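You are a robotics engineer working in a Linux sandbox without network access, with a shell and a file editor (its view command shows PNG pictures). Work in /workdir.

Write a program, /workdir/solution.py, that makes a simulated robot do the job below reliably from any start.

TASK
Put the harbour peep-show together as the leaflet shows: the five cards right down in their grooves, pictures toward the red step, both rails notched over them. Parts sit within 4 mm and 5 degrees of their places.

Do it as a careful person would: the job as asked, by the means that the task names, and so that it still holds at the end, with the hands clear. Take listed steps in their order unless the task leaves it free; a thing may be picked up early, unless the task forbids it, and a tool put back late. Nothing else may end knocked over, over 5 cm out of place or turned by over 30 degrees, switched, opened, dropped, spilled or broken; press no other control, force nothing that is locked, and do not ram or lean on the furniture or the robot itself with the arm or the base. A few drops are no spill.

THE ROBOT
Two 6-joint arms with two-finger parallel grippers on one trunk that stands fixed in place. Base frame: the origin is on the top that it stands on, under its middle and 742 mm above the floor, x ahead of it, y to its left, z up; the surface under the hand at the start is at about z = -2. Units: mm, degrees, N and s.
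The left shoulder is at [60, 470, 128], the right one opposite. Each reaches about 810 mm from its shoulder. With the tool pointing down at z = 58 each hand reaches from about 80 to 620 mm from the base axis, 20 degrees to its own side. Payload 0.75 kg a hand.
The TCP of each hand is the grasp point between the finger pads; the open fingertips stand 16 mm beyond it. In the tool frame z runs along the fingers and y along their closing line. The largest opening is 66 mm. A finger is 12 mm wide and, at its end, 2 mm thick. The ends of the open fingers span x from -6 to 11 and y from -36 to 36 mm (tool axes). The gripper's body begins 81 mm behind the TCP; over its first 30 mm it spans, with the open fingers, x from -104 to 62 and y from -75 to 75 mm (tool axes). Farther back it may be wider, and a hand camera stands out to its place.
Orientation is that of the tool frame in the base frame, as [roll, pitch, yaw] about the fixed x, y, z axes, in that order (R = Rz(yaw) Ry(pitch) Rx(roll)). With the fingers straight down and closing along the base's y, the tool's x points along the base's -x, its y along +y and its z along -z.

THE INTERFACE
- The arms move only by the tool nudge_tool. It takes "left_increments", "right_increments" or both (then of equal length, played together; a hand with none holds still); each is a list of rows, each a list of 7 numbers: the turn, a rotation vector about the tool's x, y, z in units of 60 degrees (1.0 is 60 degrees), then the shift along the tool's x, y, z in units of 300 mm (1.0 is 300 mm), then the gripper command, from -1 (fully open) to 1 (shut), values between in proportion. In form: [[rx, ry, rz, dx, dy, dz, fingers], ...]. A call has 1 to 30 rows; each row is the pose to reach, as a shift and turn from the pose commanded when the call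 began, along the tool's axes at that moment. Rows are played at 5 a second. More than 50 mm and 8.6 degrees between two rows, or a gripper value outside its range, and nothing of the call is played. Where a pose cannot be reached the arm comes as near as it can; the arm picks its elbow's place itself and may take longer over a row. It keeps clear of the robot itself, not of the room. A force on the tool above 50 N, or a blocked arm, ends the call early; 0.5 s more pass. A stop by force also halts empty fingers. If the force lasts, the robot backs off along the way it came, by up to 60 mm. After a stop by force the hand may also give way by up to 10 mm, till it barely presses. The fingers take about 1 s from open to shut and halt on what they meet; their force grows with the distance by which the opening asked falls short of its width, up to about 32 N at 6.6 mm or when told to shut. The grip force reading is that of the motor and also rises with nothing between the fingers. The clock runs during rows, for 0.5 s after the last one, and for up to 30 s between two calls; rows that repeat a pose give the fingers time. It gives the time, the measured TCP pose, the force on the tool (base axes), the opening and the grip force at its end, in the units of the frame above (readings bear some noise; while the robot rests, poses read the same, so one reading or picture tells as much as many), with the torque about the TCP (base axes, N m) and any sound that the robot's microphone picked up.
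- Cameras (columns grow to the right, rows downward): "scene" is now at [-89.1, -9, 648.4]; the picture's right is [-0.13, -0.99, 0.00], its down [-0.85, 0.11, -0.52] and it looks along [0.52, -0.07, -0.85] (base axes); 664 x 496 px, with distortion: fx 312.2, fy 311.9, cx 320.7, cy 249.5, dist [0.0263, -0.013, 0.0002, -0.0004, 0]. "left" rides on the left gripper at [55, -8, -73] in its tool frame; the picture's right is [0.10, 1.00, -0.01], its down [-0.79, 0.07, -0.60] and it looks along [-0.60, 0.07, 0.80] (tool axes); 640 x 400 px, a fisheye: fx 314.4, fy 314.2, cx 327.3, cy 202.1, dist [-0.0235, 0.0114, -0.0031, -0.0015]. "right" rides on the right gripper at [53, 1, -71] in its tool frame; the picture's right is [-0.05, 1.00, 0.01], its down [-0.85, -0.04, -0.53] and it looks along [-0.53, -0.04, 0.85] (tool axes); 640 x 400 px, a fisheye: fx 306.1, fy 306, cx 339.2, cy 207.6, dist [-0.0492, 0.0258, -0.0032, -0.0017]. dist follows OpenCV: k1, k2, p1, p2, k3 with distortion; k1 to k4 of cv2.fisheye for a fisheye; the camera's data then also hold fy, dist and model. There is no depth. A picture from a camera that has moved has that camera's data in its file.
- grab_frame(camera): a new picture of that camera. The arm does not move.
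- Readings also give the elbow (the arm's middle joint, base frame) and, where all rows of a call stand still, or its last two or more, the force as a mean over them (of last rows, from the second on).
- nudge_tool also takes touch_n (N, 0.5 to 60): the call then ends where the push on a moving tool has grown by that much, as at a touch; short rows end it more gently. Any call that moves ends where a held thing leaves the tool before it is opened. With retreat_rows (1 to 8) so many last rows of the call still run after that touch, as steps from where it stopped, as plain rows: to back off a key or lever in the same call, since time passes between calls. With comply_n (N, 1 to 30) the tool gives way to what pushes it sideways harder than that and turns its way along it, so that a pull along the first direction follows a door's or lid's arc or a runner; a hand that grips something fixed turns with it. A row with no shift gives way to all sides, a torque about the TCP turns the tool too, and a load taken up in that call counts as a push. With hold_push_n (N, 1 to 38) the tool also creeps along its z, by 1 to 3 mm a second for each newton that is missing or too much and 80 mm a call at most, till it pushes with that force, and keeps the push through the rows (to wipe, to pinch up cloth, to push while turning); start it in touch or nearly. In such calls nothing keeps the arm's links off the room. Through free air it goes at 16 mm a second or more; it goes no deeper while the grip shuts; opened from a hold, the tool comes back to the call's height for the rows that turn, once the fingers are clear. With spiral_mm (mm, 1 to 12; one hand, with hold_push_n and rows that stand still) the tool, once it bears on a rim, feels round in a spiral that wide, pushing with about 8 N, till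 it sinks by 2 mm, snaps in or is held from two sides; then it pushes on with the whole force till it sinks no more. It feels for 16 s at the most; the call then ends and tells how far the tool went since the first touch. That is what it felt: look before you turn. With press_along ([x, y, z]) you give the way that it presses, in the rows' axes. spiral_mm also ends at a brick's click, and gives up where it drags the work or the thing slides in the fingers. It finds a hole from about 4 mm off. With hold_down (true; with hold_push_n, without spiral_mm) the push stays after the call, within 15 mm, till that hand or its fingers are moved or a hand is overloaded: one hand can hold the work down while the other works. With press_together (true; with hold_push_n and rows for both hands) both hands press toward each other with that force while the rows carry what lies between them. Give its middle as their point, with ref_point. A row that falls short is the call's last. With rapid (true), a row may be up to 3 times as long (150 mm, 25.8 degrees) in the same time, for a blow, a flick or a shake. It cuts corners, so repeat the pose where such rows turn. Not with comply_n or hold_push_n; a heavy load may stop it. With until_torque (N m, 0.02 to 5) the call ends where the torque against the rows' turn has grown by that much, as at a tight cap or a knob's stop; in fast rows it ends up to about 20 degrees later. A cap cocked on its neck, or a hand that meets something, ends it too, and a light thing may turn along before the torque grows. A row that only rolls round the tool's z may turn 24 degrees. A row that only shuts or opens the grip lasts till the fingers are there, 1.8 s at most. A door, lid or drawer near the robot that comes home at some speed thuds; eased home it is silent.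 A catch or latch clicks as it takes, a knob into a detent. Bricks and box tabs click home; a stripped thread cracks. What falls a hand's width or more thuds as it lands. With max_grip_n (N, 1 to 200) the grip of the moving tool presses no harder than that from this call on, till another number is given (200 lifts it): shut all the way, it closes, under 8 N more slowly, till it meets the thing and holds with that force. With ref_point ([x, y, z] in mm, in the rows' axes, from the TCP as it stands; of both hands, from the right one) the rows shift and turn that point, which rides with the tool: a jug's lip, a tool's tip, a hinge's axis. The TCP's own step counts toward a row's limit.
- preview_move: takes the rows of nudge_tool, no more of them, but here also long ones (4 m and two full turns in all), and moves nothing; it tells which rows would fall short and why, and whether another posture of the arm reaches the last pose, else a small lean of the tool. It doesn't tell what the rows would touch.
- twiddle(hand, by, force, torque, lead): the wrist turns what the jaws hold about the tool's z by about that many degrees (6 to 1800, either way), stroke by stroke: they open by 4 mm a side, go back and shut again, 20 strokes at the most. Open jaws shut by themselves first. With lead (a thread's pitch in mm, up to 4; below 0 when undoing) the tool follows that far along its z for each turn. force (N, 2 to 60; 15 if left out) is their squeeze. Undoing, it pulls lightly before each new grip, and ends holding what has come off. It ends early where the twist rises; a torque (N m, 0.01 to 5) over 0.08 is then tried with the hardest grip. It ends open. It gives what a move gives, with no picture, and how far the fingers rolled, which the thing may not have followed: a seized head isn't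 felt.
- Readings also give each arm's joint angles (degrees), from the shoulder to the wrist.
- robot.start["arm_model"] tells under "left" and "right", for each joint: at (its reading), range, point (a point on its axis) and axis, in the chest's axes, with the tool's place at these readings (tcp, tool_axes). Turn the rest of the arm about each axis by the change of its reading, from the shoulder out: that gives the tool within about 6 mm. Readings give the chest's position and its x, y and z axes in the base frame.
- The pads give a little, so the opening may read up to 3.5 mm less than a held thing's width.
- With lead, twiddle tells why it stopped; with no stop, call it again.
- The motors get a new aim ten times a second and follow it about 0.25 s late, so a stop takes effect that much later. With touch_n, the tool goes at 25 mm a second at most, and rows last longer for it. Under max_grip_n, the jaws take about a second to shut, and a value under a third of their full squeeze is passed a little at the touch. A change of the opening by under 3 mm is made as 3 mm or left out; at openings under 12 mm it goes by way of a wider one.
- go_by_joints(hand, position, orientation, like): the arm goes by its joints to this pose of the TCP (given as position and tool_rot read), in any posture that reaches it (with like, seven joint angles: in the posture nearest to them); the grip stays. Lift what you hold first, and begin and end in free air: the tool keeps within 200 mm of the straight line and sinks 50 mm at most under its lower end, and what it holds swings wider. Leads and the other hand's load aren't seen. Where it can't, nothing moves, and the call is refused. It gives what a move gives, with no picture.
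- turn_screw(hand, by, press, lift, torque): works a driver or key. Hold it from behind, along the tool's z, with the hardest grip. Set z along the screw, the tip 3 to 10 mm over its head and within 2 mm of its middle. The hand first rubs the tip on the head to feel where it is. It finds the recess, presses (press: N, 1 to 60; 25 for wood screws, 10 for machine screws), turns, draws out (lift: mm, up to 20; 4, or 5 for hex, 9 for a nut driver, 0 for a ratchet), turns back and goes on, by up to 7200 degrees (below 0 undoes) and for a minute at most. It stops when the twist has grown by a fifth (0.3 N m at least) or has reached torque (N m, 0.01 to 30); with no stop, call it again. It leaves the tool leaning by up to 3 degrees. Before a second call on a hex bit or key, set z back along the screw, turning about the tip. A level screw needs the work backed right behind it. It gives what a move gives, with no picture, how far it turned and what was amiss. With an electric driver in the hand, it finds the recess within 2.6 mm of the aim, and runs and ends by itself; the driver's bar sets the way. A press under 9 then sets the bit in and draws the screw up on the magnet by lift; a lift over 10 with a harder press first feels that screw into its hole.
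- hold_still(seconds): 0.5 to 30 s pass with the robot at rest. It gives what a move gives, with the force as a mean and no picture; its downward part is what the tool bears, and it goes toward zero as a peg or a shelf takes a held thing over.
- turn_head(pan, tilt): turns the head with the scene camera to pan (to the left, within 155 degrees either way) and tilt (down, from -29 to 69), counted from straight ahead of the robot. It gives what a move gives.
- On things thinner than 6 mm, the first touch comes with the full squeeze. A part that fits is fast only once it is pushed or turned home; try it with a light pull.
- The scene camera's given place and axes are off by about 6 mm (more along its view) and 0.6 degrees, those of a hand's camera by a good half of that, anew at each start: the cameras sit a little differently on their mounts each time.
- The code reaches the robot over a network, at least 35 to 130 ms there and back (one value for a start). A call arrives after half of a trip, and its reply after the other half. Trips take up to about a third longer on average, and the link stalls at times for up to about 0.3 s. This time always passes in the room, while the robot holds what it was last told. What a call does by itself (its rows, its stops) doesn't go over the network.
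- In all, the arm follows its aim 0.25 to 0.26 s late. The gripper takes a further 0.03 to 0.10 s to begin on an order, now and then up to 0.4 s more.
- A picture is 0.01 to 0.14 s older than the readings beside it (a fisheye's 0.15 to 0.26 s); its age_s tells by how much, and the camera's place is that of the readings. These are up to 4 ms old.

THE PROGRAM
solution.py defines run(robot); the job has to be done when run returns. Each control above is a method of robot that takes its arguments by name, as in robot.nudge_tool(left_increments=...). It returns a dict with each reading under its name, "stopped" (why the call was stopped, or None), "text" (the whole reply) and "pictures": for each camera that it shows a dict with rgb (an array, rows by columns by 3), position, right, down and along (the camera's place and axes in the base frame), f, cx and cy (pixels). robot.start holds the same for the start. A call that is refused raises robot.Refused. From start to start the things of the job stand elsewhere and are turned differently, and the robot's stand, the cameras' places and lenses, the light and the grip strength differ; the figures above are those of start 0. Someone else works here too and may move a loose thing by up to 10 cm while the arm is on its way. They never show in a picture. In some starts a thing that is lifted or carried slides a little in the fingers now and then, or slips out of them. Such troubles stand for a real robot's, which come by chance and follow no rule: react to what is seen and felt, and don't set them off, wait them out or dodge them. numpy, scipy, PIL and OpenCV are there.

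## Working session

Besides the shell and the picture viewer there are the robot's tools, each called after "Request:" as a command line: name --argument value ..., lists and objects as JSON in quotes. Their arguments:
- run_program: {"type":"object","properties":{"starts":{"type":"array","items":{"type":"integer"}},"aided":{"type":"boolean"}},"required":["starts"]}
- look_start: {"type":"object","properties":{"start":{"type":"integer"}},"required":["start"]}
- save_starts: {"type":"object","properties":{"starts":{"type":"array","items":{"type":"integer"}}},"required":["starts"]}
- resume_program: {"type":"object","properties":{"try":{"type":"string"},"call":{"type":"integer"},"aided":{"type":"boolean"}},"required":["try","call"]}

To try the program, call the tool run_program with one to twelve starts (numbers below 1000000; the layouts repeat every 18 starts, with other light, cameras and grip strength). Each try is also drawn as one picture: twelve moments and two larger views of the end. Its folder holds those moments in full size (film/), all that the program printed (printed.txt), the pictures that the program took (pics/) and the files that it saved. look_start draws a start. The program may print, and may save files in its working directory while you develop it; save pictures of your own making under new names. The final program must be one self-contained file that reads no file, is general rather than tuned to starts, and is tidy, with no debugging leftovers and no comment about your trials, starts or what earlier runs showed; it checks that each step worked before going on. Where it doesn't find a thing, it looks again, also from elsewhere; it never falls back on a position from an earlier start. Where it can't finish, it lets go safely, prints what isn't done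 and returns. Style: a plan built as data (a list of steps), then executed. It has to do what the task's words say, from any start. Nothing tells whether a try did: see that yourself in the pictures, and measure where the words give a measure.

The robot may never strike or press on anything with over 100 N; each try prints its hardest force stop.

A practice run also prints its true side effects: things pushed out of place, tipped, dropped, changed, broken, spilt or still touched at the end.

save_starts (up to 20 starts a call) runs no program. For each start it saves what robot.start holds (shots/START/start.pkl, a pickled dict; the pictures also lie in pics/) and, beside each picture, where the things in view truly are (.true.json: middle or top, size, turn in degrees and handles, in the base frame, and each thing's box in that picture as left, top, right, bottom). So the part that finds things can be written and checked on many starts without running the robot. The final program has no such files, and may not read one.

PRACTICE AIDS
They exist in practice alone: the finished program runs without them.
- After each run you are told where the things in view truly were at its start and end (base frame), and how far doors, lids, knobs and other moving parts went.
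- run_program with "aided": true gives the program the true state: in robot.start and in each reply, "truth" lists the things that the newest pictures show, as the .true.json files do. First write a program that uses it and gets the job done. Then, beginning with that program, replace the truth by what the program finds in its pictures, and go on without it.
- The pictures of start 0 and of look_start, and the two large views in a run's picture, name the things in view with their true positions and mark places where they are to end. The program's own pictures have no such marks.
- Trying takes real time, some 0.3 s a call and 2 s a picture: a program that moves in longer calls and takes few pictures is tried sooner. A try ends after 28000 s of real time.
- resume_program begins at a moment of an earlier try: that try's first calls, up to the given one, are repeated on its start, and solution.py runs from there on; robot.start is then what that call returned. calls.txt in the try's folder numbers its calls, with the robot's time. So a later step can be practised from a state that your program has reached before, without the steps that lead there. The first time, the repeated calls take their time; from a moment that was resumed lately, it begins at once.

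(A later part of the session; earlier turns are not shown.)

Request:
run_program --starts '[0,1,2,3,4,5,6,7,8,10]'

```text
start 0: the program ran to its end; ended at 420 s after 378 calls; force stops 0; side effects: none; picture: runs/019_start0/film.png
truly, at the start (base frame, mm): yellow sky card middle [402.0, -212.0, 65.0], turned -85.0 degrees; green hills card middle [175.0, 179.0, 56.0], turned -85.0 degrees; red houses card middle [363.0, 206.0, 59.0], turned -85.0 degrees; blue boat card middle [297.0, -212.0, 61.0], turned -85.0 degrees; purple curtain card middle [270.0, 171.0, 65.0], turned -85.0 degrees; notched rail middle [248.0, -230.0, 24.0], turned -19.0 degrees; notched rail middle [142.0, -235.0, 22.0], turned -117.0 degrees; grooved stage middle [231.0, -23.0, 34.0], turned -85.0 degrees; peep-show board middle [289.0, -18.0, 16.0], turned -85.0 degrees; peep-show leaflet middle [558.0, 6.0, 131.0], turned -87.0 degrees; sap green pigment jar middle [735.0, 184.0, 190.0], turned 107.0 degrees; round brush middle [753.0, -101.0, 246.0], turned 48.0 degrees; round brush middle [758.0, -48.0, 238.0], turned 48.0 degrees
truly, at the end (base frame, mm): yellow sky card middle [290.0, -18.0, 76.0], turned -85.0 degrees; green hills card middle [263.0, -18.0, 68.0], turned -85.0 degrees; red houses card middle [237.0, -21.0, 70.0], turned -85.0 degrees; blue boat card middle [211.0, -25.0, 73.0], turned -85.0 degrees; purple curtain card middle [184.0, -27.0, 76.0], turned -85.0 degrees; notched rail middle [241.0, -72.0, 127.0], turned 95.0 degrees; notched rail middle [233.0, 27.0, 127.0], turned -85.0 degrees; grooved stage middle [231.0, -23.0, 34.0], turned -85.0 degrees; peep-show board middle [289.0, -18.0, 16.0], turned -85.0 degrees
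fault D
Could not put card 2 into its groove: the green is not where it was.
(dropped)
Could not notch the right rail over the cards: a move ended early (emulated slip).
The peep-show is together.
cpu 91 looks 81

start 1: the program ran to its end; ended at 418 s after 407 calls; force stops 0; side effects: none; picture: runs/019_start1/film.png
truly, at the start (base frame, mm): yellow sky card middle [409.0, -236.0, 63.0], turned -89.0 degrees; green hills card middle [208.0, 174.0, 55.0], turned -89.0 degrees; red houses card middle [399.0, 187.0, 57.0], turned -89.0 degrees; blue boat card middle [303.0, -229.0, 59.0], turned -89.0 degrees; purple curtain card middle [303.0, 159.0, 63.0], turned -89.0 degrees; notched rail middle [206.0, -202.0, 22.0], turned 144.0 degrees; notched rail middle [108.0, -237.0, 9.0], turned -38.0 degrees; peep-show board middle [308.0, -32.0, 14.0], turned -89.0 degrees; grooved stage middle [250.0, -34.0, 32.0], turned -89.0 degrees; peep-show leaflet middle [576.0, -51.0, 129.0], turned -89.0 degrees
truly, at the end (base frame, mm): yellow sky card middle [309.0, -32.0, 75.0], turned -89.0 degrees; green hills card middle [282.0, -30.0, 66.0], turned -88.0 degrees; red houses card middle [256.0, -32.0, 69.0], turned -88.0 degrees; blue boat card middle [229.0, -34.0, 71.0], turned -89.0 degrees; purple curtain card middle [202.0, -35.0, 75.0], turned -89.0 degrees; notched rail middle [257.0, -83.0, 126.0], turned 91.0 degrees; notched rail middle [254.0, 17.0, 126.0], turned -89.0 degrees; grooved stage middle [250.0, -34.0, 32.0], turned -89.0 degrees; peep-show board middle [308.0, -32.0, 14.0], turned -89.0 degrees
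fault AB
(card moved)
[red 18](moved)
Could not notch the right rail over the cards: the first rail is not where it was.
(dropped)
Could not notch the right rail over the cards: a move ended early (emulated slip).
The peep-show is together.
cpu 103 looks 89

start 2: the program ran to its end; ended at 430 s after 388 calls; force stops 0; side effects: none; picture: runs/019_start2/film.png
truly, at the start (base frame, mm): yellow sky card middle [399.0, -297.0, 66.0], turned -95.0 degrees; green hills card middle [242.0, 135.0, 57.0], turned -95.0 degrees; red houses card middle [435.0, 128.0, 60.0], turned -95.0 degrees; blue boat card middle [294.0, -278.0, 62.0], turned -95.0 degrees; purple curtain card middle [335.0, 110.0, 66.0], turned -95.0 degrees; notched rail middle [210.0, -298.0, 24.0], turned 13.0 degrees; notched rail middle [90.0, -206.0, 11.0], turned -59.0 degrees; grooved stage middle [261.0, -77.0, 34.0], turned -95.0 degrees; peep-show board middle [320.0, -82.0, 16.0], turned -95.0 degrees; peep-show leaflet middle [589.0, -105.0, 131.0], turned -95.0 degrees; round brush middle [782.0, -233.0, 239.0], turned 20.0 degrees; round brush middle [824.0, -261.0, 246.0], turned 20.0 degrees; round brush middle [809.0, -192.0, 232.0], turned 20.0 degrees; grey stoneware pot middle [816.0, -225.0, 191.0], turned 20.0 degrees; round brush middle [848.0, -218.0, 225.0], turned 20.0 degrees
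truly, at the end (base frame, mm): yellow sky card middle [322.0, -81.0, 77.0], turned -95.0 degrees; green hills card middle [294.0, -76.0, 68.0], turned -95.0 degrees; red houses card middle [268.0, -74.0, 71.0], turned -95.0 degrees; blue boat card middle [240.0, -74.0, 73.0], turned -95.0 degrees; purple curtain card middle [214.0, -72.0, 77.0], turned -95.0 degrees; notched rail middle [263.0, -126.0, 129.0], turned -95.0 degrees; notched rail middle [272.0, -26.0, 129.0], turned -95.0 degrees; grooved stage middle [261.0, -76.0, 34.0], turned -95.0 degrees; peep-show board middle [320.0, -82.0, 16.0], turned -95.0 degrees
fault E
(dropped)
Could not put card 4 into its groove: a move ended early (emulated slip).
The peep-show is together.
cpu 97 looks 84

start 3: the program ran to its end; ended at 334 s after 300 calls; force stops 0; side effects: none; picture: runs/019_start3/film.png
truly, at the start (base frame, mm): yellow sky card middle [450.0, -294.0, 67.0], turned -91.0 degrees; green hills card middle [262.0, 126.0, 58.0], turned -91.0 degrees; red houses card middle [455.0, 133.0, 61.0], turned -91.0 degrees; blue boat card middle [344.0, -283.0, 63.0], turned -91.0 degrees; purple curtain card middle [360.0, 108.0, 67.0], turned -91.0 degrees; notched rail middle [282.0, -304.0, 25.0], turned -179.0 degrees; notched rail middle [133.0, -273.0, 12.0], turned -59.0 degrees; grooved stage middle [297.0, -84.0, 35.0], turned -91.0 degrees; peep-show board middle [356.0, -85.0, 17.0], turned -91.0 degrees; peep-show leaflet middle [626.0, -88.0, 131.0], turned -91.0 degrees; yellow t-shirt middle [377.0, -712.0, 35.0], its own corners (two of the hem, then the upper outer ends) [[315.0, -716.0, 4.0], [369.0, -717.0, 5.0], [409.0, -814.0, 4.0], [325.0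, -641.0, 4.0]], the middle of its top edge [469.0, -726.0, 7.0], 20% lying open; round brush middle [775.0, -206.0, 247.0], turned -2.0 degrees; round brush middle [805.0, -251.0, 254.0], turned -2.0 degrees; shirt tray middle [373.0, -725.0, 29.0], turned -91.0 degrees; grey stoneware pot middle [812.0, -212.0, 196.0], turned -2.0 degrees; round brush middle [818.0, -176.0, 239.0], turned -2.0 degrees
truly, at the end (base frame, mm): yellow sky card middle [357.0, -86.0, 78.0], turned -91.0 degrees; green hills card middle [330.0, -83.0, 69.0], turned -91.0 degrees; red houses card middle [303.0, -84.0, 72.0], turned -91.0 degrees; blue boat card middle [396.0, -285.0, 37.0], turned -91.0 degrees; purple curtain card middle [360.0, 108.0, 67.0], turned -91.0 degrees; notched rail middle [282.0, -304.0, 25.0], turned -179.0 degrees; notched rail middle [133.0, -273.0, 12.0], turned -59.0 degrees; grooved stage middle [297.0, -85.0, 35.0], turned -91.0 degrees; peep-show board middle [356.0, -85.0, 17.0], turned -91.0 degrees
fault E
Could not put card 3 into its groove: the red is not where it was.
[red 3](dropped)
Could not put card 4 into its groove: a move ended early (emulated slip).
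Could not put card 4 into its groove: the blue is not in sight.
Could not put card 4 into its groove: the blue is not in sight.
Could not put card 4 into its groove: the blue is not in sight.
Could not put card 4 into its groove: the blue is not in sight.
Not done: put card 4 into its groove; put card 5 into its groove; check that all cards still sit; find the rails; notch the right rail over the cards; notch the left rail over the cards; check that both rails still sit.
cpu 75 looks 69

start 4: the program ran to its end; ended at 432 s after 391 calls; force stops 0; side effects: none; picture: runs/019_start4/film.png
truly, at the start (base frame, mm): yellow sky card middle [403.0, -248.0, 61.0], turned -96.0 degrees; green hills card middle [258.0, 170.0, 52.0], turned -96.0 degrees; red houses card middle [443.0, 160.0, 55.0], turned -96.0 degrees; blue boat card middle [302.0, -229.0, 57.0], turned -96.0 degrees; purple curtain card middle [347.0, 145.0, 61.0], turned -96.0 degrees; notched rail middle [240.0, -246.0, 21.0], turned -19.0 degrees; notched rail middle [131.0, -208.0, 16.0], turned 47.0 degrees; grooved stage middle [274.0, -35.0, 30.0], turned -96.0 degrees; peep-show board middle [330.0, -40.0, 13.0], turned -96.0 degrees; peep-show leaflet middle [598.0, -59.0, 128.0], turned -93.0 degrees; round brush middle [739.0, -211.0, 237.0], turned -12.0 degrees
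truly, at the end (base frame, mm): yellow sky card middle [331.0, -39.0, 72.0], turned -96.0 degrees; green hills card middle [305.0, -34.0, 63.0], turned -96.0 degrees; red houses card middle [279.0, -32.0, 66.0], turned -96.0 degrees; blue boat card middle [253.0, -31.0, 68.0], turned -96.0 degrees; purple curtain card middle [227.0, -29.0, 72.0], turned -96.0 degrees; notched rail middle [284.0, 14.0, 121.0], turned 84.0 degrees; notched rail middle [274.0, -82.0, 121.0], turned 84.0 degrees; grooved stage middle [274.0, -34.0, 30.0], turned -96.0 degrees; peep-show board middle [330.0, -40.0, 13.0], turned -96.0 degrees
fault D
[red 4]Could not notch the right rail over the cards: a move ended early (stopped in row 7 (right hand): the held thing left the tool; the commanded pose is now the measured one).
(dropped)
Could not notch the right rail over the cards: a move ended early (emulated slip).
The peep-show is together.
cpu 96 looks 84

start 5: the program ran to its end; ended at 426 s after 394 calls; force stops 0; side effects: none; picture: runs/019_start5/film.png
truly, at the start (base frame, mm): yellow sky card middle [406.0, -220.0, 58.0], turned -85.0 degrees; green hills card middle [175.0, 182.0, 50.0], turned -85.0 degrees; red houses card middle [368.0, 208.0, 52.0], turned -85.0 degrees; blue boat card middle [299.0, -220.0, 55.0], turned -85.0 degrees; purple curtain card middle [272.0, 173.0, 58.0], turned -85.0 degrees; notched rail middle [238.0, -252.0, 17.0], turned -6.0 degrees; notched rail middle [178.0, -209.0, 17.0], turned 29.0 degrees; grooved stage middle [231.0, -26.0, 27.0], turned -85.0 degrees; peep-show board middle [290.0, -20.0, 9.0], turned -85.0 degrees; peep-show leaflet middle [568.0, -20.0, 123.0], turned -85.0 degrees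; round brush middle [735.0, -194.0, 251.0], turned -51.0 degrees; round brush middle [749.0, -139.0, 243.0], turned -51.0 degrees
truly, at the end (base frame, mm): yellow sky card middle [291.0, -21.0, 70.0], turned -85.0 degrees; green hills card middle [264.0, -21.0, 61.0], turned -85.0 degrees; red houses card middle [237.0, -24.0, 64.0], turned -85.0 degrees; blue boat card middle [210.0, -28.0, 66.0], turned -85.0 degrees; purple curtain card middle [183.0, -30.0, 70.0], turned -85.0 degrees; notched rail middle [241.0, -76.0, 122.0], turned -85.0 degrees; notched rail middle [233.0, 24.0, 122.0], turned -85.0 degrees; grooved stage middle [231.0, -26.0, 27.0], turned -85.0 degrees; peep-show board middle [290.0, -20.0, 9.0], turned -85.0 degrees
fault E
(dropped)
Could not put card 4 into its groove: a move ended early (emulated slip).
The peep-show is together.
cpu 92 looks 84

start 6: the program ran to its end; ended at 363 s after 318 calls; force stops 0; side effects: peep boat was dropped, not set down; picture: runs/019_start6/film.png
truly, at the start (base frame, mm): yellow sky card middle [450.0, -251.0, 61.0], turned -92.0 degrees; green hills card middle [274.0, 159.0, 52.0], turned -92.0 degrees; red houses card middle [461.0, 162.0, 55.0], turned -92.0 degrees; blue boat card middle [347.0, -239.0, 57.0], turned -92.0 degrees; purple curtain card middle [369.0, 140.0, 61.0], turned -92.0 degrees; notched rail middle [296.0, -237.0, 21.0], turned 177.0 degrees; notched rail middle [180.0, -209.0, 9.0], turned -2.0 degrees; grooved stage middle [305.0, -46.0, 30.0], turned -92.0 degrees; peep-show board middle [362.0, -47.0, 13.0], turned -92.0 degrees; peep-show leaflet middle [632.0, -55.0, 128.0], turned -92.0 degrees
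truly, at the end (base frame, mm): yellow sky card middle [363.0, -46.0, 72.0], turned -91.0 degrees; green hills card middle [337.0, -44.0, 64.0], turned -91.0 degrees; red houses card middle [311.0, -43.0, 66.0], turned -92.0 degrees; blue boat card middle [346.0, -252.0, 79.0], turned -95.0 degrees; purple curtain card middle [369.0, 140.0, 61.0], turned -92.0 degrees; notched rail middle [296.0, -237.0, 21.0], turned 177.0 degrees; notched rail middle [180.0, -209.0, 9.0], turned -2.0 degrees; grooved stage middle [305.0, -45.0, 30.0], turned -92.0 degrees; peep-show board middle [362.0, -47.0, 13.0], turned -92.0 degrees
fault E
Could not put card 2 into its groove: the green is not where it was.
(dropped)
Could not put card 4 into its groove: a move ended early (emulated slip).
Could not put card 4 into its groove: the blue is not in sight.
Could not put card 4 into its groove: the blue is not in sight.
Could not put card 4 into its groove: the blue is not in sight.
Could not put card 4 into its groove: the blue is not in sight.
Not done: put card 4 into its groove; put card 5 into its groove; check that all cards still sit; find the rails; notch the right rail over the cards; notch the left rail over the cards; check that both rails still sit.
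cpu 118 looks 72

start 7: the program ran to its end; ended at 440 s after 428 calls; force stops 0; side effects: none; picture: runs/019_start7/film.png
truly, at the start (base frame, mm): yellow sky card middle [457.0, -233.0, 63.0], turned -84.0 degrees; green hills card middle [233.0, 147.0, 55.0], turned -84.0 degrees; red houses card middle [416.0, 174.0, 57.0], turned -84.0 degrees; blue boat card middle [355.0, -234.0, 59.0], turned -84.0 degrees; purple curtain card middle [326.0, 140.0, 63.0], turned -84.0 degrees; notched rail middle [302.0, -238.0, 24.0], turned -167.0 degrees; notched rail middle [218.0, -254.0, 24.0], turned -40.0 degrees; grooved stage middle [289.0, -50.0, 33.0], turned -84.0 degrees; peep-show board middle [345.0, -44.0, 16.0], turned -84.0 degrees; peep-show leaflet middle [612.0, 64.0, 131.0], turned -84.0 degrees
truly, at the end (base frame, mm): yellow sky card middle [346.0, -44.0, 74.0], turned -84.0 degrees; green hills card middle [320.0, -44.0, 66.0], turned -84.0 degrees; red houses card middle [294.0, -47.0, 68.0], turned -84.0 degrees; blue boat card middle [269.0, -52.0, 71.0], turned -84.0 degrees; purple curtain card middle [243.0, -54.0, 74.0], turned -84.0 degrees; notched rail middle [300.0, -97.0, 124.0], turned -84.0 degrees; notched rail middle [289.0, -1.0, 124.0], turned -84.0 degrees; grooved stage middle [289.0, -50.0, 33.0], turned -84.0 degrees; peep-show board middle [345.0, -44.0, 16.0], turned -84.0 degrees; peep-show leaflet middle [612.0, 64.0, 131.0], turned -84.0 degrees
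fault E
Could not put card 3 into its groove: the red is not where it was.
(dropped)
Could not put card 4 into its groove: a move ended early (emulated slip).
The peep-show is together.
cpu 103 looks 91

start 8: the program ran to its end; ended at 385 s after 352 calls; force stops 0; side effects: none; picture: runs/019_start8/film.png
truly, at the start (base frame, mm): yellow sky card middle [391.0, -283.0, 60.0], turned -96.0 degrees; green hills card middle [248.0, 139.0, 52.0], turned -96.0 degrees; red houses card middle [435.0, 128.0, 54.0], turned -96.0 degrees; blue boat card middle [291.0, -263.0, 57.0], turned -96.0 degrees; purple curtain card middle [338.0, 113.0, 60.0], turned -96.0 degrees; notched rail middle [235.0, -259.0, 20.0], turned 176.0 degrees; notched rail middle [130.0, -275.0, 17.0], turned -116.0 degrees; grooved stage middle [263.0, -67.0, 30.0], turned -96.0 degrees; peep-show board middle [320.0, -73.0, 12.0], turned -96.0 degrees; peep-show leaflet middle [589.0, -69.0, 127.0], turned -97.0 degrees
truly, at the end (base frame, mm): yellow sky card middle [320.0, -73.0, 71.0], turned -96.0 degrees; green hills card middle [294.0, -68.0, 63.0], turned -96.0 degrees; red houses card middle [268.0, -66.0, 66.0], turned -96.0 degrees; blue boat card middle [242.0, -65.0, 68.0], turned -96.0 degrees; purple curtain card middle [216.0, -62.0, 71.0], turned -96.0 degrees; notched rail middle [263.0, -116.0, 121.0], turned 84.0 degrees; notched rail middle [273.0, -19.0, 121.0], turned -96.0 degrees; grooved stage middle [263.0, -67.0, 30.0], turned -96.0 degrees; peep-show board middle [320.0, -73.0, 12.0], turned -96.0 degrees; peep-show leaflet middle [589.0, -69.0, 127.0], turned -97.0 degrees
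fault D
(dropped)
Could not notch the right rail over the cards: a move ended early (emulated slip).
The peep-show is together.
cpu 82 looks 76

start 10: the program ran to its end; ended at 419 s after 364 calls; force stops 0; side effects: none; picture: runs/019_start10/film.png
truly, at the start (base frame, mm): yellow sky card middle [393.0, -278.0, 66.0], turned -96.0 degrees; green hills card middle [244.0, 146.0, 57.0], turned -95.0 degrees; red houses card middle [432.0, 137.0, 60.0], turned -95.0 degrees; blue boat card middle [290.0, -258.0, 62.0], turned -95.0 degrees; purple curtain card middle [338.0, 121.0, 66.0], turned -96.0 degrees; notched rail middle [225.0, -273.0, 26.0], turned -165.0 degrees; notched rail middle [99.0, -236.0, 19.0], turned -125.0 degrees; grooved stage middle [261.0, -61.0, 35.0], turned -96.0 degrees; peep-show board middle [318.0, -67.0, 18.0], turned -96.0 degrees; peep-show leaflet middle [590.0, -69.0, 132.0], turned -97.0 degrees
truly, at the end (base frame, mm): yellow sky card middle [319.0, -68.0, 77.0], turned -96.0 degrees; green hills card middle [293.0, -63.0, 69.0], turned -95.0 degrees; red houses card middle [267.0, -61.0, 72.0], turned -95.0 degrees; blue boat card middle [241.0, -61.0, 74.0], turned -95.0 degrees; purple curtain card middle [214.0, -58.0, 77.0], turned -95.0 degrees; notched rail middle [262.0, -112.0, 128.0], turned -95.0 degrees; notched rail middle [271.0, -14.0, 128.0], turned -95.0 degrees; grooved stage middle [261.0, -62.0, 35.0], turned -95.0 degrees; peep-show board middle [318.0, -67.0, 18.0], turned -96.0 degrees; peep-show leaflet middle [590.0, -69.0, 132.0], turned -97.0 degrees
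fault D
(dropped)
Could not notch the right rail over the cards: a move ended early (emulated slip).
The peep-show is together.
cpu 89 looks 78
```

```bash
cd /workdir && cat lg.sh; for s in 0 3 6 7; do echo "== $s"; n=$(grep -n "is not where it was" runs/019_start$s/log.txt | head -1 | cut -d: -f1); sed -n "$((n-22)),$((n))p" runs/019_start$s/log.txt | cut -c1-190; done
```

```text
#!/bin/bash
# lg.sh run from to
sed -n "$2,$3p" runs/$1/log.txt | sed -E "s/ +/ /g; s/\[ /[/g; s/ \]/]/g; s/'//g; s/pace: //; s/, free: False/ c/; s/\(left, right, scene\)//; s/-0\. /0 /g; s/, / /g; s/ trim \[[^]]*\]//" 
== 0
   al green 0.87 [-0.2 -0.8  0.5 -0.4  0.1 -0.1]
   al green 0.86 [-0.3 -0.8  0.5 -0.4  0.2 -0.1]
   al green 0.86 [-0.3 -0.8  0.5 -0.4  0.2 -0.1]
   miss green [[3.5, -8.4, 144.9], [3.8, -8.8, 134.5]]
  mv t103 l [264. -24. 174.] err [ 2.4 -1.4 -0. ] [-0.5 -0.3 -0. ] F [2.0, -1.8, 3.2] o 2.2 trim [-0.1 -0.5  0.   0.3  0.2 -0.1] {'pace': 25, 'free': np.True_}
 LOOK 22 ('left', 'right', 'scene') | r:r 0.88 0.0 | l:s 0.94 0.5 | r:s 0.86 0.1 | s:s 0.82 0.1
   al green 0.90 [-0.   0.7  0.1  0.3  0.   0. ]
   miss green [[2.5, -1.8, 52.6], [2.6, -1.8, 52.2]]
  mv t106 l [264. -24. 161.] err [-0.3 -0.1 -0.5] [ 0.  -0.1 -0.2] F [4.6, -9.8, 2.3] o 2.2 trim [-0.2 -0.5 -0.   0.4  0.2  0. ] {'pace': 8.0, 'free': np.True_}
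 LOOK 23 ('left', 'right', 'scene') | r:r 0.88 0.0 | l:s 0.93 0.2 | r:s 0.87 0.1 | s:s 0.83 0.2
   al green 0.80 [-0.1  0.6  0.4  0.3  0.   0. ]
   al green 0.80 [-0.2  0.6  0.5  0.2  0.1  0.1]
   al green 0.80 [-0.1  0.6  0.5  0.3  0.1  0.1]
   miss green [[-0.3, 0.3, 39.6], [0.1, 0.3, 40.2]]
  mv t109 l [264. -24. 157.] err [-0.2  0.3  0.7] [ 0.4 -0.1 -0. ] F [4.8, -9.2, 1.9] o 2.2 trim [-0.3 -0.7  0.3  0.6 -0.2 -0.1] {'pace': 8.0, 'free': np.True_}
  mv t110 l [264. -24. 153.] err [ 0.2  1.1 -0.2] [-0.2  0.1  0.2] F [4.9, -9.3, 1.4] o 2.2 trim [-0.3 -0.7  0.3  0.6 -0.2 -0.1] {'pace': 8.0, 'free': np.False_}
  mv t111 l [264. -24. 150.] err [0.6 0.  0.4] [-0.3 -0.1  0.2] F [-2.9, 4.0, -0.7] o 2.2 trim [-0.3 -0.7  0.3  0.6 -0.2 -0.1] {'pace': 8.0, 'free': np.False_}
  mv t113 l [264. -24. 147.] err [2.3 0.7 0.2] [-0.3 -0.1  0.3] F [3.3, -3.6, 11.3] o 2.2 trim [-0.3 -0.7  0.3  0.6 -0.2 -0.1] {'pace': 8.0, 'free': np.False_}
 LOOK 24 ('left', 'right', 'scene') | r:r 0.91 0.0 | l:s 0.88 0.6 | r:s 0.86 0.4 | s:s 0.84 0.2
   al green 0.39 [ 0.2 -0.8 -0.6 -0.7 -0.2 -0.3]
   al green 0.42 [-0.1 -1.9 -1.5 -1.6 -0.5  0.8]
   al green 0.41 [ 1.8 -2.1 -1.3 -1.7 -1.8  0.8]
PRINT Could not put card 2 into its groove: the green is not where it was.
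== 3
  mv t154 r [ 213. -272.  193.] err [ 0.8  0.7 -2.9] [-0.4  0.4 -0.1] F [-1.8, -0.3, 2.0] o 66.1 trim [-0.6  0.1 -0.5  1.1  0.3 -0.8] 
 LOOK 30 ('left', 'right', 'scene') | r:r 0.98 0.0 | l:s 0.93 1.2 | r:s 0.84 0.3 | s:s 0.81 0.1
   al red 0.90 [-0.6 -0.2  0.3  0.   0.4  0.1]
   miss red [[3.4, -8.5, 148.1], [3.1, -8.9, 139.1]]
  mv t157 l [304. -85. 178.] err [ 0.1 -0.4 -1.5] [-0.1 -0.2 -0.1] F [0.6, -2.4, 2.4] o 2.4 trim [-0.  -0.2 -0.5  0.1  0.   0.1] {'pace': 25, 'free': np.True_}
 LOOK 31 ('left', 'right', 'scene') | r:r 1.00 0.0 | l:s 0.89 0.8 | r:s 0.84 0.2 | s:s 0.81 0.1
   al red 0.91 [ 0.   1.4 -0.8  0.3  0.   0. ]
   miss red [[0.9, 0.5, 51.2], [1.0, 0.5, 51.5]]
  mv t160 l [304. -85. 166.] err [ 0.8  0.1 -0.1] [ 0.  -0.1  0.2] F [2.5, -4.9, 2.5] o 2.4 trim [-0.  -0.2 -0.5  0.3  0.1 -0. ] {'pace': 8.0, 'free': np.True_}
 LOOK 32 ('left', 'right', 'scene') | r:r 1.00 0.0 | l:s 0.90 0.8 | r:s 0.84 0.0 | s:s 0.81 0.0
   al red 0.81 [ 0.2  0.2  0.1  0.2 -0.1  0. ]
   al red 0.82 [ 0.3 -1.2 -0.1 -0.4 -0.1 -0. ]
   al red 0.80 [ 0.3 -1.4 -0.2 -0.6 -0.1 -0. ]
   miss red [[1.2, 0.9, 39.7], [0.7, 0.9, 40.5]]
  mv t163 l [304. -85. 162.] err [ 0.3 -0.9 -0.5] [-0.1 -0.1 -0.2] F [5.5, -10.5, 1.5] o 2.4 trim [-0.  -0.3 -0.3  0.2  0.1  0.1] {'pace': 8.0, 'free': np.True_}
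  mv t165 l [304. -85. 158.] err [-0.2  0.3  0.1] [-0.   0.1  0.1] F [4.8, -8.8, 0.2] o 2.4 trim [-0.  -0.3 -0.3  0.2  0.1  0.1] {'pace': 8.0, 'free': np.False_}
  mv t166 l [304. -85. 155.] err [ 0.  -0.3  0.1] [-0.2  0.   0.1] F [1.5, -0.1, 3.8] o 2.4 trim [-0.  -0.3 -0.3  0.2  0.1  0.1] {'pace': 8.0, 'free': np.False_}
  mv t167 l [304. -85. 152.] err [1.9 0.3 1.2] [-0.3 -0.2  0.3] F [2.9, -1.5, 7.8] o 2.4 trim [-0.  -0.3 -0.3  0.2  0.1  0.1] {'pace': 8.0, 'free': np.False_}
 LOOK 33 ('left', 'right', 'scene') | r:r 0.99 0.0 | l:s 0.79 0.6 | r:s 0.82 0.1 | s:s 0.81 0.1
   al red 0.48 [ 0.3  0.8 -1.3  0.8 -0.2 -0.4]
   al red 0.49 [ 0.7  0.8 -1.6  0.2 -0.9 -0.9]
   al red 0.52 [ 0.6  0.8 -1.5  0.2 -1.2 -0.8]
PRINT Could not put card 3 into its groove: the red is not where it was.
== 6
 LOOK 24 ('left', 'right', 'scene') | r:r 1.00 0.0 | l:s 0.95 0.2 | r:s 0.84 0.1 | s:s 0.83 0.1
   al green 0.87 [-0.   0.4  0.1  0.2  0.   0. ]
   al green 0.88 [-0.1  0.5  0.1  0.2  0.   0. ]
   al green 0.88 [-0.   0.5  0.1  0.2  0.   0.1]
   miss green [[-0.1, -1.0, 38.9], [0.1, -1.0, 38.9]]
  mv t105 l [343. -49. 149.] err [-0.6  0.1 -1.6] [ 0.3  0.1 -0.1] F [5.1, -7.8, 1.5] o 2.2 trim [-0.1 -0.3  0.2  0.2 -0.2 -0. ] {'pace': 8.0, 'free': np.True_}
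  mv t106 l [343. -49. 146.] err [ 0.8  0.4 -1.4] [0.1 0.2 0.1] F [5.8, -8.1, 2.0] o 2.2 trim [-0.1 -0.3  0.2  0.2 -0.2 -0. ] {'pace': 8.0, 'free': np.False_}
  mv t107 l [343. -49. 143.] err [ 1.   0.4 -2.7] [0.1 0.2 0.2] F [6.0, -7.8, 0.5] o 2.2 trim [-0.1 -0.3  0.2  0.2 -0.2 -0. ] {'pace': 8.0, 'free': np.False_}
 LOOK 25 ('left', 'right', 'scene') | r:r 1.00 0.0 | l:s 0.91 0.4 | r:s 0.83 0.1 | s:s 0.84 0.1
   al green 0.82 [-0.2 -0.4 -0.2 -0.2  0.1 -0. ]
   al green 0.82 [-0.3 -0.4 -0.2 -0.2  0.2  0. ]
   al green 0.82 [-0.3 -0.4 -0.2 -0.2  0.3  0. ]
   miss green [[0.8, 0.2, 26.3], [0.3, 0.2, 26.1]]
  mv t110 l [343. -49. 135.] err [-0.5  0.4 -1.8] [0.1 0.3 0. ] F [6.0, -8.4, 1.6] o 2.2 trim [-0.1 -0.3  0.2  0.2 -0.2 -0. ] {'pace': 8.0, 'free': np.False_}
  mv t111 l [343. -49. 129.] err [-0.4  0.8 -1.3] [0.1 0.3 0.2] F [4.7, -7.4, 2.1] o 2.2 trim [-0.1 -0.3  0.2  0.2 -0.2 -0. ] {'pace': 8.0, 'free': np.False_}
  mv t112 l [343. -49. 124.] err [-0.3  0.3 -2.6] [-0.   0.1  0.2] F [0.8, -0.3, 1.8] o 2.2 trim [-0.1 -0.3  0.2  0.2 -0.2 -0. ] {'pace': 8.0, 'free': np.False_}
  mv t113 l [343. -49. 118.] err [-0.3  0.4 -3.2] [0.2 0.1 0.2] F [-0.3, 1.7, 1.4] o 2.2 trim [-0.1 -0.3  0.2  0.2 -0.2 -0. ] {'pace': 8.0, 'free': np.False_}
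  mv t115 l [343. -49. 113.] err [4.  0.2 0.4] [-0.5 -0.2  0.4] F [5.4, -4.3, 11.5] o 2.2 trim [-0.1 -0.3  0.2  0.2 -0.2 -0. ] {'pace': 8.0, 'free': np.False_}
 LOOK 26 ('left', 'right', 'scene') | r:r 1.00 0.0 | l:s 0.86 0.5 | r:s 0.81 0.1 | s:s 0.82 0.1
   al green 0.30 [-0.9 -1.7  2.  -1.2  0.5  0.2]
   al green 0.55 [-3.7 -0.9  2.7  0.4  2.7  3. ]
   al green 0.54 [-6.6  4.6  5.5  3.8  4.2  5.5]
PRINT Could not put card 2 into its groove: the green is not where it was.
== 7
  mv t152 r [ 221. -249.  187.] err [-0.2  0.2 -4.9] [-0.5  0.6 -0.1] F [-1.3, -0.6, 1.5] o 66.0 trim [-0.1  0.  -0.3  0.2  0.2 -0.2] 
 LOOK 32 ('left', 'right', 'scene') | r:r 1.00 0.0 | l:s 0.87 1.2 | r:s 0.82 0.4 | s:s 0.86 0.0
   al red 0.95 [ 0.   0.7  0.3 -0.   0.   0. ]
   miss red [[5.6, -9.0, 143.8], [4.6, -9.3, 134.0]]
  mv t154 l [294. -56. 171.] err [-1.  -0.9 -0.1] [-0.3 -0.3 -0.1] F [1.5, -2.0, 2.1] o 2.4 trim [-0.1 -1.   0.9  0.2 -0.5 -0.1] {'pace': 25, 'free': np.True_}
 LOOK 33 ('left', 'right', 'scene') | r:r 1.00 0.0 | l:s 0.95 0.5 | r:s 0.81 0.1 | s:s 0.85 0.1
   al red 0.95 [ 0.  -0.3  0.6 -0.1  0.   0. ]
   miss red [[-1.0, -1.8, 53.0], [-0.8, -1.8, 52.1]]
  mv t157 l [294. -55. 157.] err [-0.1  1.7 -3.2] [ 0.2  0.  -0.1] F [2.1, -2.5, 3.7] o 2.4 trim [-0.1 -0.9  0.3  0.2 -0.2  0.1] {'pace': 8.0, 'free': np.True_}
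 LOOK 34 ('left', 'right', 'scene') | r:r 1.00 0.0 | l:s 0.93 0.1 | r:s 0.81 0.1 | s:s 0.87 0.0
   al red 0.84 [-0.   0.5 -0.7  0.4  0.  -0. ]
   al red 0.84 [ 0.   0.2 -0.9  0.2 -0.  -0. ]
   al red 0.85 [ 0.   0.2 -0.9  0.2 -0.  -0. ]
   miss red [[-0.1, 2.5, 34.5], [0.3, 2.5, 35.8]]
  mv t160 l [294. -55. 154.] err [-0.5  0.9 -0.3] [0.3 0.3 0.2] F [1.9, -5.3, 0.0] o 2.4 trim [-0.  -0.9  0.4  0.1 -0.5 -0.1] {'pace': 8.0, 'free': np.True_}
  mv t161 l [294. -55. 151.] err [ 0.5 -0.6  1.3] [-0.3 -0.1 -0.2] F [5.0, -10.3, 1.7] o 2.4 trim [-0.  -0.9  0.4  0.1 -0.5 -0.1] {'pace': 8.0, 'free': np.False_}
  mv t162 l [294. -55. 148.] err [ 0.3 -1.1  1.4] [-0.3 -0.2 -0.2] F [1.8, -2.3, 2.4] o 2.4 trim [-0.  -0.9  0.4  0.1 -0.5 -0.1] {'pace': 8.0, 'free': np.False_}
  mv t163 l [294. -55. 144.] err [ 1.7 -0.7  0.7] [-0.4 -0.4  0.2] F [2.8, -2.3, 7.3] o 2.4 trim [-0.  -0.9  0.4  0.1 -0.5 -0.1] {'pace': 8.0, 'free': np.False_}
 LOOK 35 ('left', 'right', 'scene') | r:r 1.00 0.0 | l:s 0.83 0.0 | r:s 0.82 0.0 | s:s 0.86 0.1
   al red 0.28 [ 0.7  3.1 -1.9  2.  -0.4 -0.2]
   al red 0.33 [ 2.2  1.7 -2.2  0.9 -1.7 -0.3]
   al red 0.33 [ 2.5  1.7 -2.7  1.  -2.1  0.2]
PRINT Could not put card 3 into its groove: the red is not where it was.
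```

```bash
cd /workdir && n=$(grep -n "left the tool" runs/019_start4/log.txt | head -1 | cut -d: -f1); sed -n "$((n-28)),$((n+40))p" runs/019_start4/log.txt | cut -c1-220
```

```text
   al first rail 0.47 [-4.4  0.6  5.9  0.2  2.6  0.7]
 LOOK 57 ('left', 'right', 'scene') | l:l 0.97 0.0 | r:r 1.00 0.0 | l:s 0.87 0.3 | r:s 0.76 0.1 | s:s 0.83 0.1
   al second rail 0.19 [ 2.   7.7 -5.1  7.  -1.1  8.8]
   al second rail 0.18 [-5.5 -3.1 -9.5  9.3  3.7 -5. ]
   al second rail 0.97 [ 4.2 -2.7  5.7 -1.3 -1.3 -3. ]
  mv t286 r [ 343. -282.  169.] err [1.5 0.3 1.6] [ 0.5 -0.1  0.2] F [-3.9, -1.9, -1.5] o 65.5 trim [ 0.1 -0.5  0.2  0.2 -0.   0.2] 
  mv t286 l [216. 218. 184.] err [ 0.  -0.7 -4.1] [ 0.7  0.6 -0.1] F [-3.1, 2.4, -1.6] o 66.0 trim [-0.1  0.2 -0.4  0.1  0.1  0. ] 
 LOOK 58 ('left', 'right', 'scene') | l:l 1.00 0.0 | r:r 0.99 0.0 | l:s 0.88 0.5 | r:s 0.81 0.4 | s:s 0.85 0.1
   al second rail 0.96 [-1.8  0.4 -2.   1.3  2.  -0.5]
   al second rail 0.58 [  2.3   1.    1.2   0.1 -14.2   3.5]
   al second rail 0.78 [ 1.1 -0.   1.3 -1.3  1.3  0.5]
   al second rail 0.48 [  3.4  -1.1   3.3  -1.2 -28.7  -2.7]
   al second rail 0.96 [ 0.  0.  0. -0.  0. -0.]
   al second rail 0.55 [ 2.9  0.5 -0.1 -2.5 -8.4 -2.3]
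   al second rail 0.78 [ 0.2  0.7 -0.6  0.1 -0.2 -0. ]
   al second rail 0.53 [  3.8   0.1   3.1   0.6 -16.3  -1.3]
CHOOSE second rail right [  0.    9.4  25.7 127.3 127.3  -0. ] [11.1 41.   0.   3. ] [ 240.8 -247.1    8.    -0.9    0.2  160.6]
  mv t292 r [ 237. -256.  179.] err [-0.9 -2.6  3.3] [ 0.3 -0.1  0.1] F [4.1, 4.5, 1.0] o 40.6 trim [ 0.3  0.1  0.1  0.  -0.3  0.5] 
  mv t292 l [206. 115. 184.] err [ 1.2 -2.2 -2.4] [ 0.6 -0.2  0.1] F [-1.2, 4.1, 0.0] o 66.0 trim [-0.2 -0.4 -0.   0.5  0.  -0.3] 
  mv t294 r [ 237. -256.   94.] err [-0.9  0.4 -1.2] [-0.4  0.  -0. ] F [-0.1, -0.3, 3.0] o 40.6 trim [ 0.  -0.1  0.1  0.2 -0.3  0.2] 
 LOOK 59 ('right', 'scene') | r:r 1.00 0.0 | r:s 0.90 1.2 | s:s 0.81 0.1
   al second rail 0.99 [ 0.   0.   0.  -0.3 -0.3  0. ]
  mv t296 r [ 237. -256.   64.] err [-0.2  0.3 -1.9] [-0.1  0.  -0.1] F [-0.2, 0.5, 2.9] o 40.6 trim [-0.1 -0.3  0.1  0.2 -0.1  0. ] 
 LOOK 60 ('right', 'scene') | r:r 1.00 0.0 | r:s 0.92 0.7 | s:s 0.81 0.1
   al second rail 0.99 [ 0.2 -0.  -0.  -0.1 -0.3 -0.1]
  mv t298 r [ 237. -256.   34.] err [-0.2 -0.7 -0.5] [-0.3 -0.  -0.1] F [-0.3, 0.9, 2.8] o 40.6 trim [-0.1 -0.3  0.1  0.2 -0.1  0. ] {'pace': 15, 'free': False}
  grip right 0 -> 10.6 22.1 [-0.5 -0.   0.1 -0.1 -0.2 -0.1]
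  mv t302 r [ 237. -256.   73.] err [ 0.6 -0.6  1.6] [ 0.6 -0.2 -0.2] F [-0.4, -0.2, -4.2] o 10.6 trim [-0.1 -0.3  0.1  0.2 -0.1  0. ] {'pace': 20, 'free': False}
   !! 304.1 stopped in row 7 (right hand): the held thing left the tool; the commanded pose is now the measured one ['stopped in row 7 (right hand): the held thing left the tool; the commanded pose is now the measured on
  mv t304 r [ 238. -257.  179.] err [ 0.8 -1.9 -0.6] [ 0.3 -0.2 -0.5] F [-1.4, -1.0, -0.3] o 0.0 trim [-0.1 -0.3  0.1  0.2 -0.1  0. ] 
PRINT Could not notch the right rail over the cards: a move ended early (stopped in row 7 (right hand): the held thing left the tool; the commanded pose is now the measured one).
  mv t306 l [211. 163. 184.] err [-2.   1.7  6. ] [-0.5 -0.5 -0. ] F [2.1, -4.4, -0.4] o 66.0 trim [-0.5  0.4 -0.   0.8 -0.3 -0.6] 
  mv t306 r [ 173. -216.  213.] err [-0.9 -3.  -1.2] [ 0.2  0.  -0.1] F [2.4, 3.8, 2.9] o 0.0 trim [ 0.   0.2 -0.5  0.2  0.1  0.1] 
 LOOK 61 ('left', 'right', 'scene') | l:l 0.97 0.0 | l:s 0.86 0.4 | r:s 0.88 0.9 | s:s 0.80 0.0
 LOOK 62 ('left', 'right', 'scene') | l:l 0.97 0.0 | l:s 0.86 0.0 | r:s 0.86 0.4 | s:s 0.81 0.0
   al second rail 0.16 [ 0.2  0.4 -6.5  3.   3.   6.7]
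   al second rail 0.16 [-11.3  10.4  -5.    7.2   0.3   0.2]
   al second rail 0.48 [ 3.8  0.4 -9.2 -0.2  4.   4.3]
   al second rail 0.77 [ 2.5 -0.8 -1.  -3.8  1.2  0. ]
   al second rail 0.93 [-2.5  0.7  0.2  3.5 -1.3 -0.4]
  mv t313 r [ 342. -327.  169.] err [ 1.5  1.5 -5.6] [-0.3  0.7  0.3] F [-2.7, -1.6, -1.1] o 0.0 trim [-0.  -0.6 -0.3  0.1  0.2  0.2] 
  mv t313 l [216. 217. 184.] err [-0.1  1.   2.7] [-0.7 -0.2  0.2] F [2.2, -4.5, 2.0] o 66.0 trim [-0.2  0.9 -0.2  0.5 -0.1 -0.4] 
 LOOK 63 ('left', 'right', 'scene') | l:l 0.98 0.0 | l:s 0.87 0.1 | r:s 0.90 0.9 | s:s 0.85 0.1
   al second rail 0.96 [ 0.2  0.3  0.   0.3 -1.4  0.2]
   al second rail 0.48 [ 1.6  0.1 -6.3 -0.   5.7 -2.5]
   al second rail 0.75 [-0.4  0.1 -0.5 -0.3  1.4 -0.2]
   al second rail 0.57 [-0.8  1.6 -2.1 -0.2 -8.6 -0.4]
   al second rail 0.96 [ 0.  -0.  -0.  -0.  -0.1 -0. ]
   al second rail 0.49 [ 4.1  0.  -6.2 -0.2  1.8 -1.5]
   al second rail 0.75 [-0.8 -0.1 -0.4  0.1  2.3  0.1]
   al second rail 0.45 [-2.6  1.2  0.3  1.1 -1.5  0.9]
CHOOSE first rail right [   0.    -9.4   25.7 -127.3  127.3    0. ] [11.1 41.   0.   3. ] [ 133.5 -209.7    3.5   -4.4   -8.9   46.5]
  mv t322 r [ 126. -215.  179.] err [0.7 0.4 1.1] [-0.5 -0.3  0.1] F [-0.2, -2.7, -0.4] o 41.0 trim [-0.2 -0.8 -0.   0.3 -0.2  0.1] 
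  mv t322 l [206. 115. 184.] err [ 0.5 -0.2 -7.3] [ 1.   0.  -0.1] F [-2.0, 3.9, -1.3] o 66.0 trim [-0.3  0.3 -0.4  0.8  0.1 -0.5] 
  mv t324 r [ 126. -215.   89.] err [ 1.2 -1.4 -0.8] [-0.1  0.1 -0.3] F [0.8, 0.5, 2.8] o 41.0 trim [ 0.1 -0.8 -0.2  0.3 -0.2  0.2] 
 LOOK 64 ('right', 'scene') | r:r 1.00 0.0 | r:s 0.80 1.2 | s:s 0.83 0.1
   al first rail 0.93 [ 0.1  0.4 -0.4 -0.1  0.3  0.1]
  mv t326 r [ 131. -215.   59.] err [ 1.4  0.1 -1.9] [-0.1 -0.4 -0.2] F [-0.4, 0.5, 2.2] o 41.0 trim [ 0.1 -1.  -0.3  0.6  0.1 -0.1] 
 LOOK 65 ('right', 'scene') | r:r 1.00 0.0 | r:s 0.89 0.3 | s:s 0.85 0.1
   al first rail 0.96 [-0.2 -0.  -0.1 -0.  -0.1  0. ]
  mv t328 r [ 136. -215.   30.] err [ 0.5  0.1 -0.3] [-0.  -0.1 -0. ] F [-0.3, 0.0, 2.8] o 41.0 trim [ 0.1 -1.  -0.3  0.6  0.1 -0.1] {'pace': 15, 'free': False}
  grip right 0 -> 10.6 22.1 [ 0.3 -0.1  0.2 -0.   0.   0. ]
  mv t332 r [ 137. -215.   69.] err [0.8 1.  2.9] [ 0.4 -0.3 -0.1] F [-0.3, 1.1, -3.1] o 10.6 trim [ 0.1 -1.  -0.3  0.6  0.1 -0.1] {'pace': 20, 'free': False}
  mv t334 r [ 137. -214.  188.] err [-1.9 -1.3  2.8] [0.6 0.1 0.3] F [0.4, 0.4, -2.6] o 10.6 trim [-0.  -0.4 -0.4  0.5  0.1 -0. ] 
 LOOK 66 ('right', 'scene') | r:s 0.81 0.7 | s:s 0.81 0.1
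   al first rail 0.97 [ 0.1  0.2  0.1  0.3  0.  -0.1]
INSERT first rail
  mv t337 r [285. -85. 179.] err [-1.3  4.5 -2.6] [-0.6  0.2 -0.1] F [-4.3, -5.6, -2.4] o 10.6 trim [-0.3 -1.3  0.6  0.4 -0.5 -0.4] 
  mv t337 l [207. 115. 184.] err [-0.5  1.1  2.1] [-0.1  0.3  0. ] F [0.0, -1.3, -2.1] o 66.0 trim [-0.2  0.6 -0.3  0.5 -0.2 -0.3] 
```

```bash
cd /workdir && cat vw.py v2.py | head -80; python vw.py 019_start0 "23r 24r 23l 24l" 1.5 2 n
```

```text
# vw.py run "51l 51r 55s" zoom cols [o] [part]
from dev import *
D=load(sys.argv[1]); f=float(sys.argv[3]); ims=[]; ov=len(sys.argv)>5 and sys.argv[5]=='o'; part=sys.argv[6] if len(sys.argv)>6 else None
for w in sys.argv[2].split():
    k=int(w[:-1]); c=dict(l='left',r='right',s='scene')[w[-1]]; E=revive(D,k,ov)
    im=overlay(E,c,f) if ov else raw(E,c,f)
    if part:
        P=E.belief.pose(part,E.shapes[part].corners.mean(0))[:3,3]; uv=E.pictures[c].project(carry(inverse(E.belief.pose(c+' camera')),P))
        if c!='scene': uv=E.pictures[c].size-uv
        im=cv2.getRectSubPix(im,(640,440),tuple(map(float,uv*f)))
    cv2.putText(im,w,(5,20),0,.7,(255,255,255),2); ims.append(im)
mont(ims,int(sys.argv[4]),'v/a.png')
# v2.py run "34r 35r" zoom cols  x y z (stage coords) [o]
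from dev import *
D=load(sys.argv[1]); f=float(sys.argv[3]); ims=[]; ov=len(sys.argv)>6
for w in sys.argv[2].split():
  k=int(w[:-1]); c=dict(l='left',r='right',s='scene')[w[-1]]; E=revive(D,k,True)
  for p in sys.argv[5].split(';'):
    im=overlay(E,c,f) if ov else raw(E,c,f)
    P=E.belief.pose('stage',tuple(map(float,p.split())))[:3,3]; uv=E.pictures[c].project(carry(inverse(E.belief.pose(c+' camera')),P))
    if c!='scene': uv=E.pictures[c].size-uv
    im=cv2.getRectSubPix(im,(400,320),tuple(map(float,uv*f)))
    cv2.putText(im,w+' '+p,(5,20),0,.6,(255,255,255),2); ims.append(im)
mont(ims,int(sys.argv[4]),'v/a.png')
```

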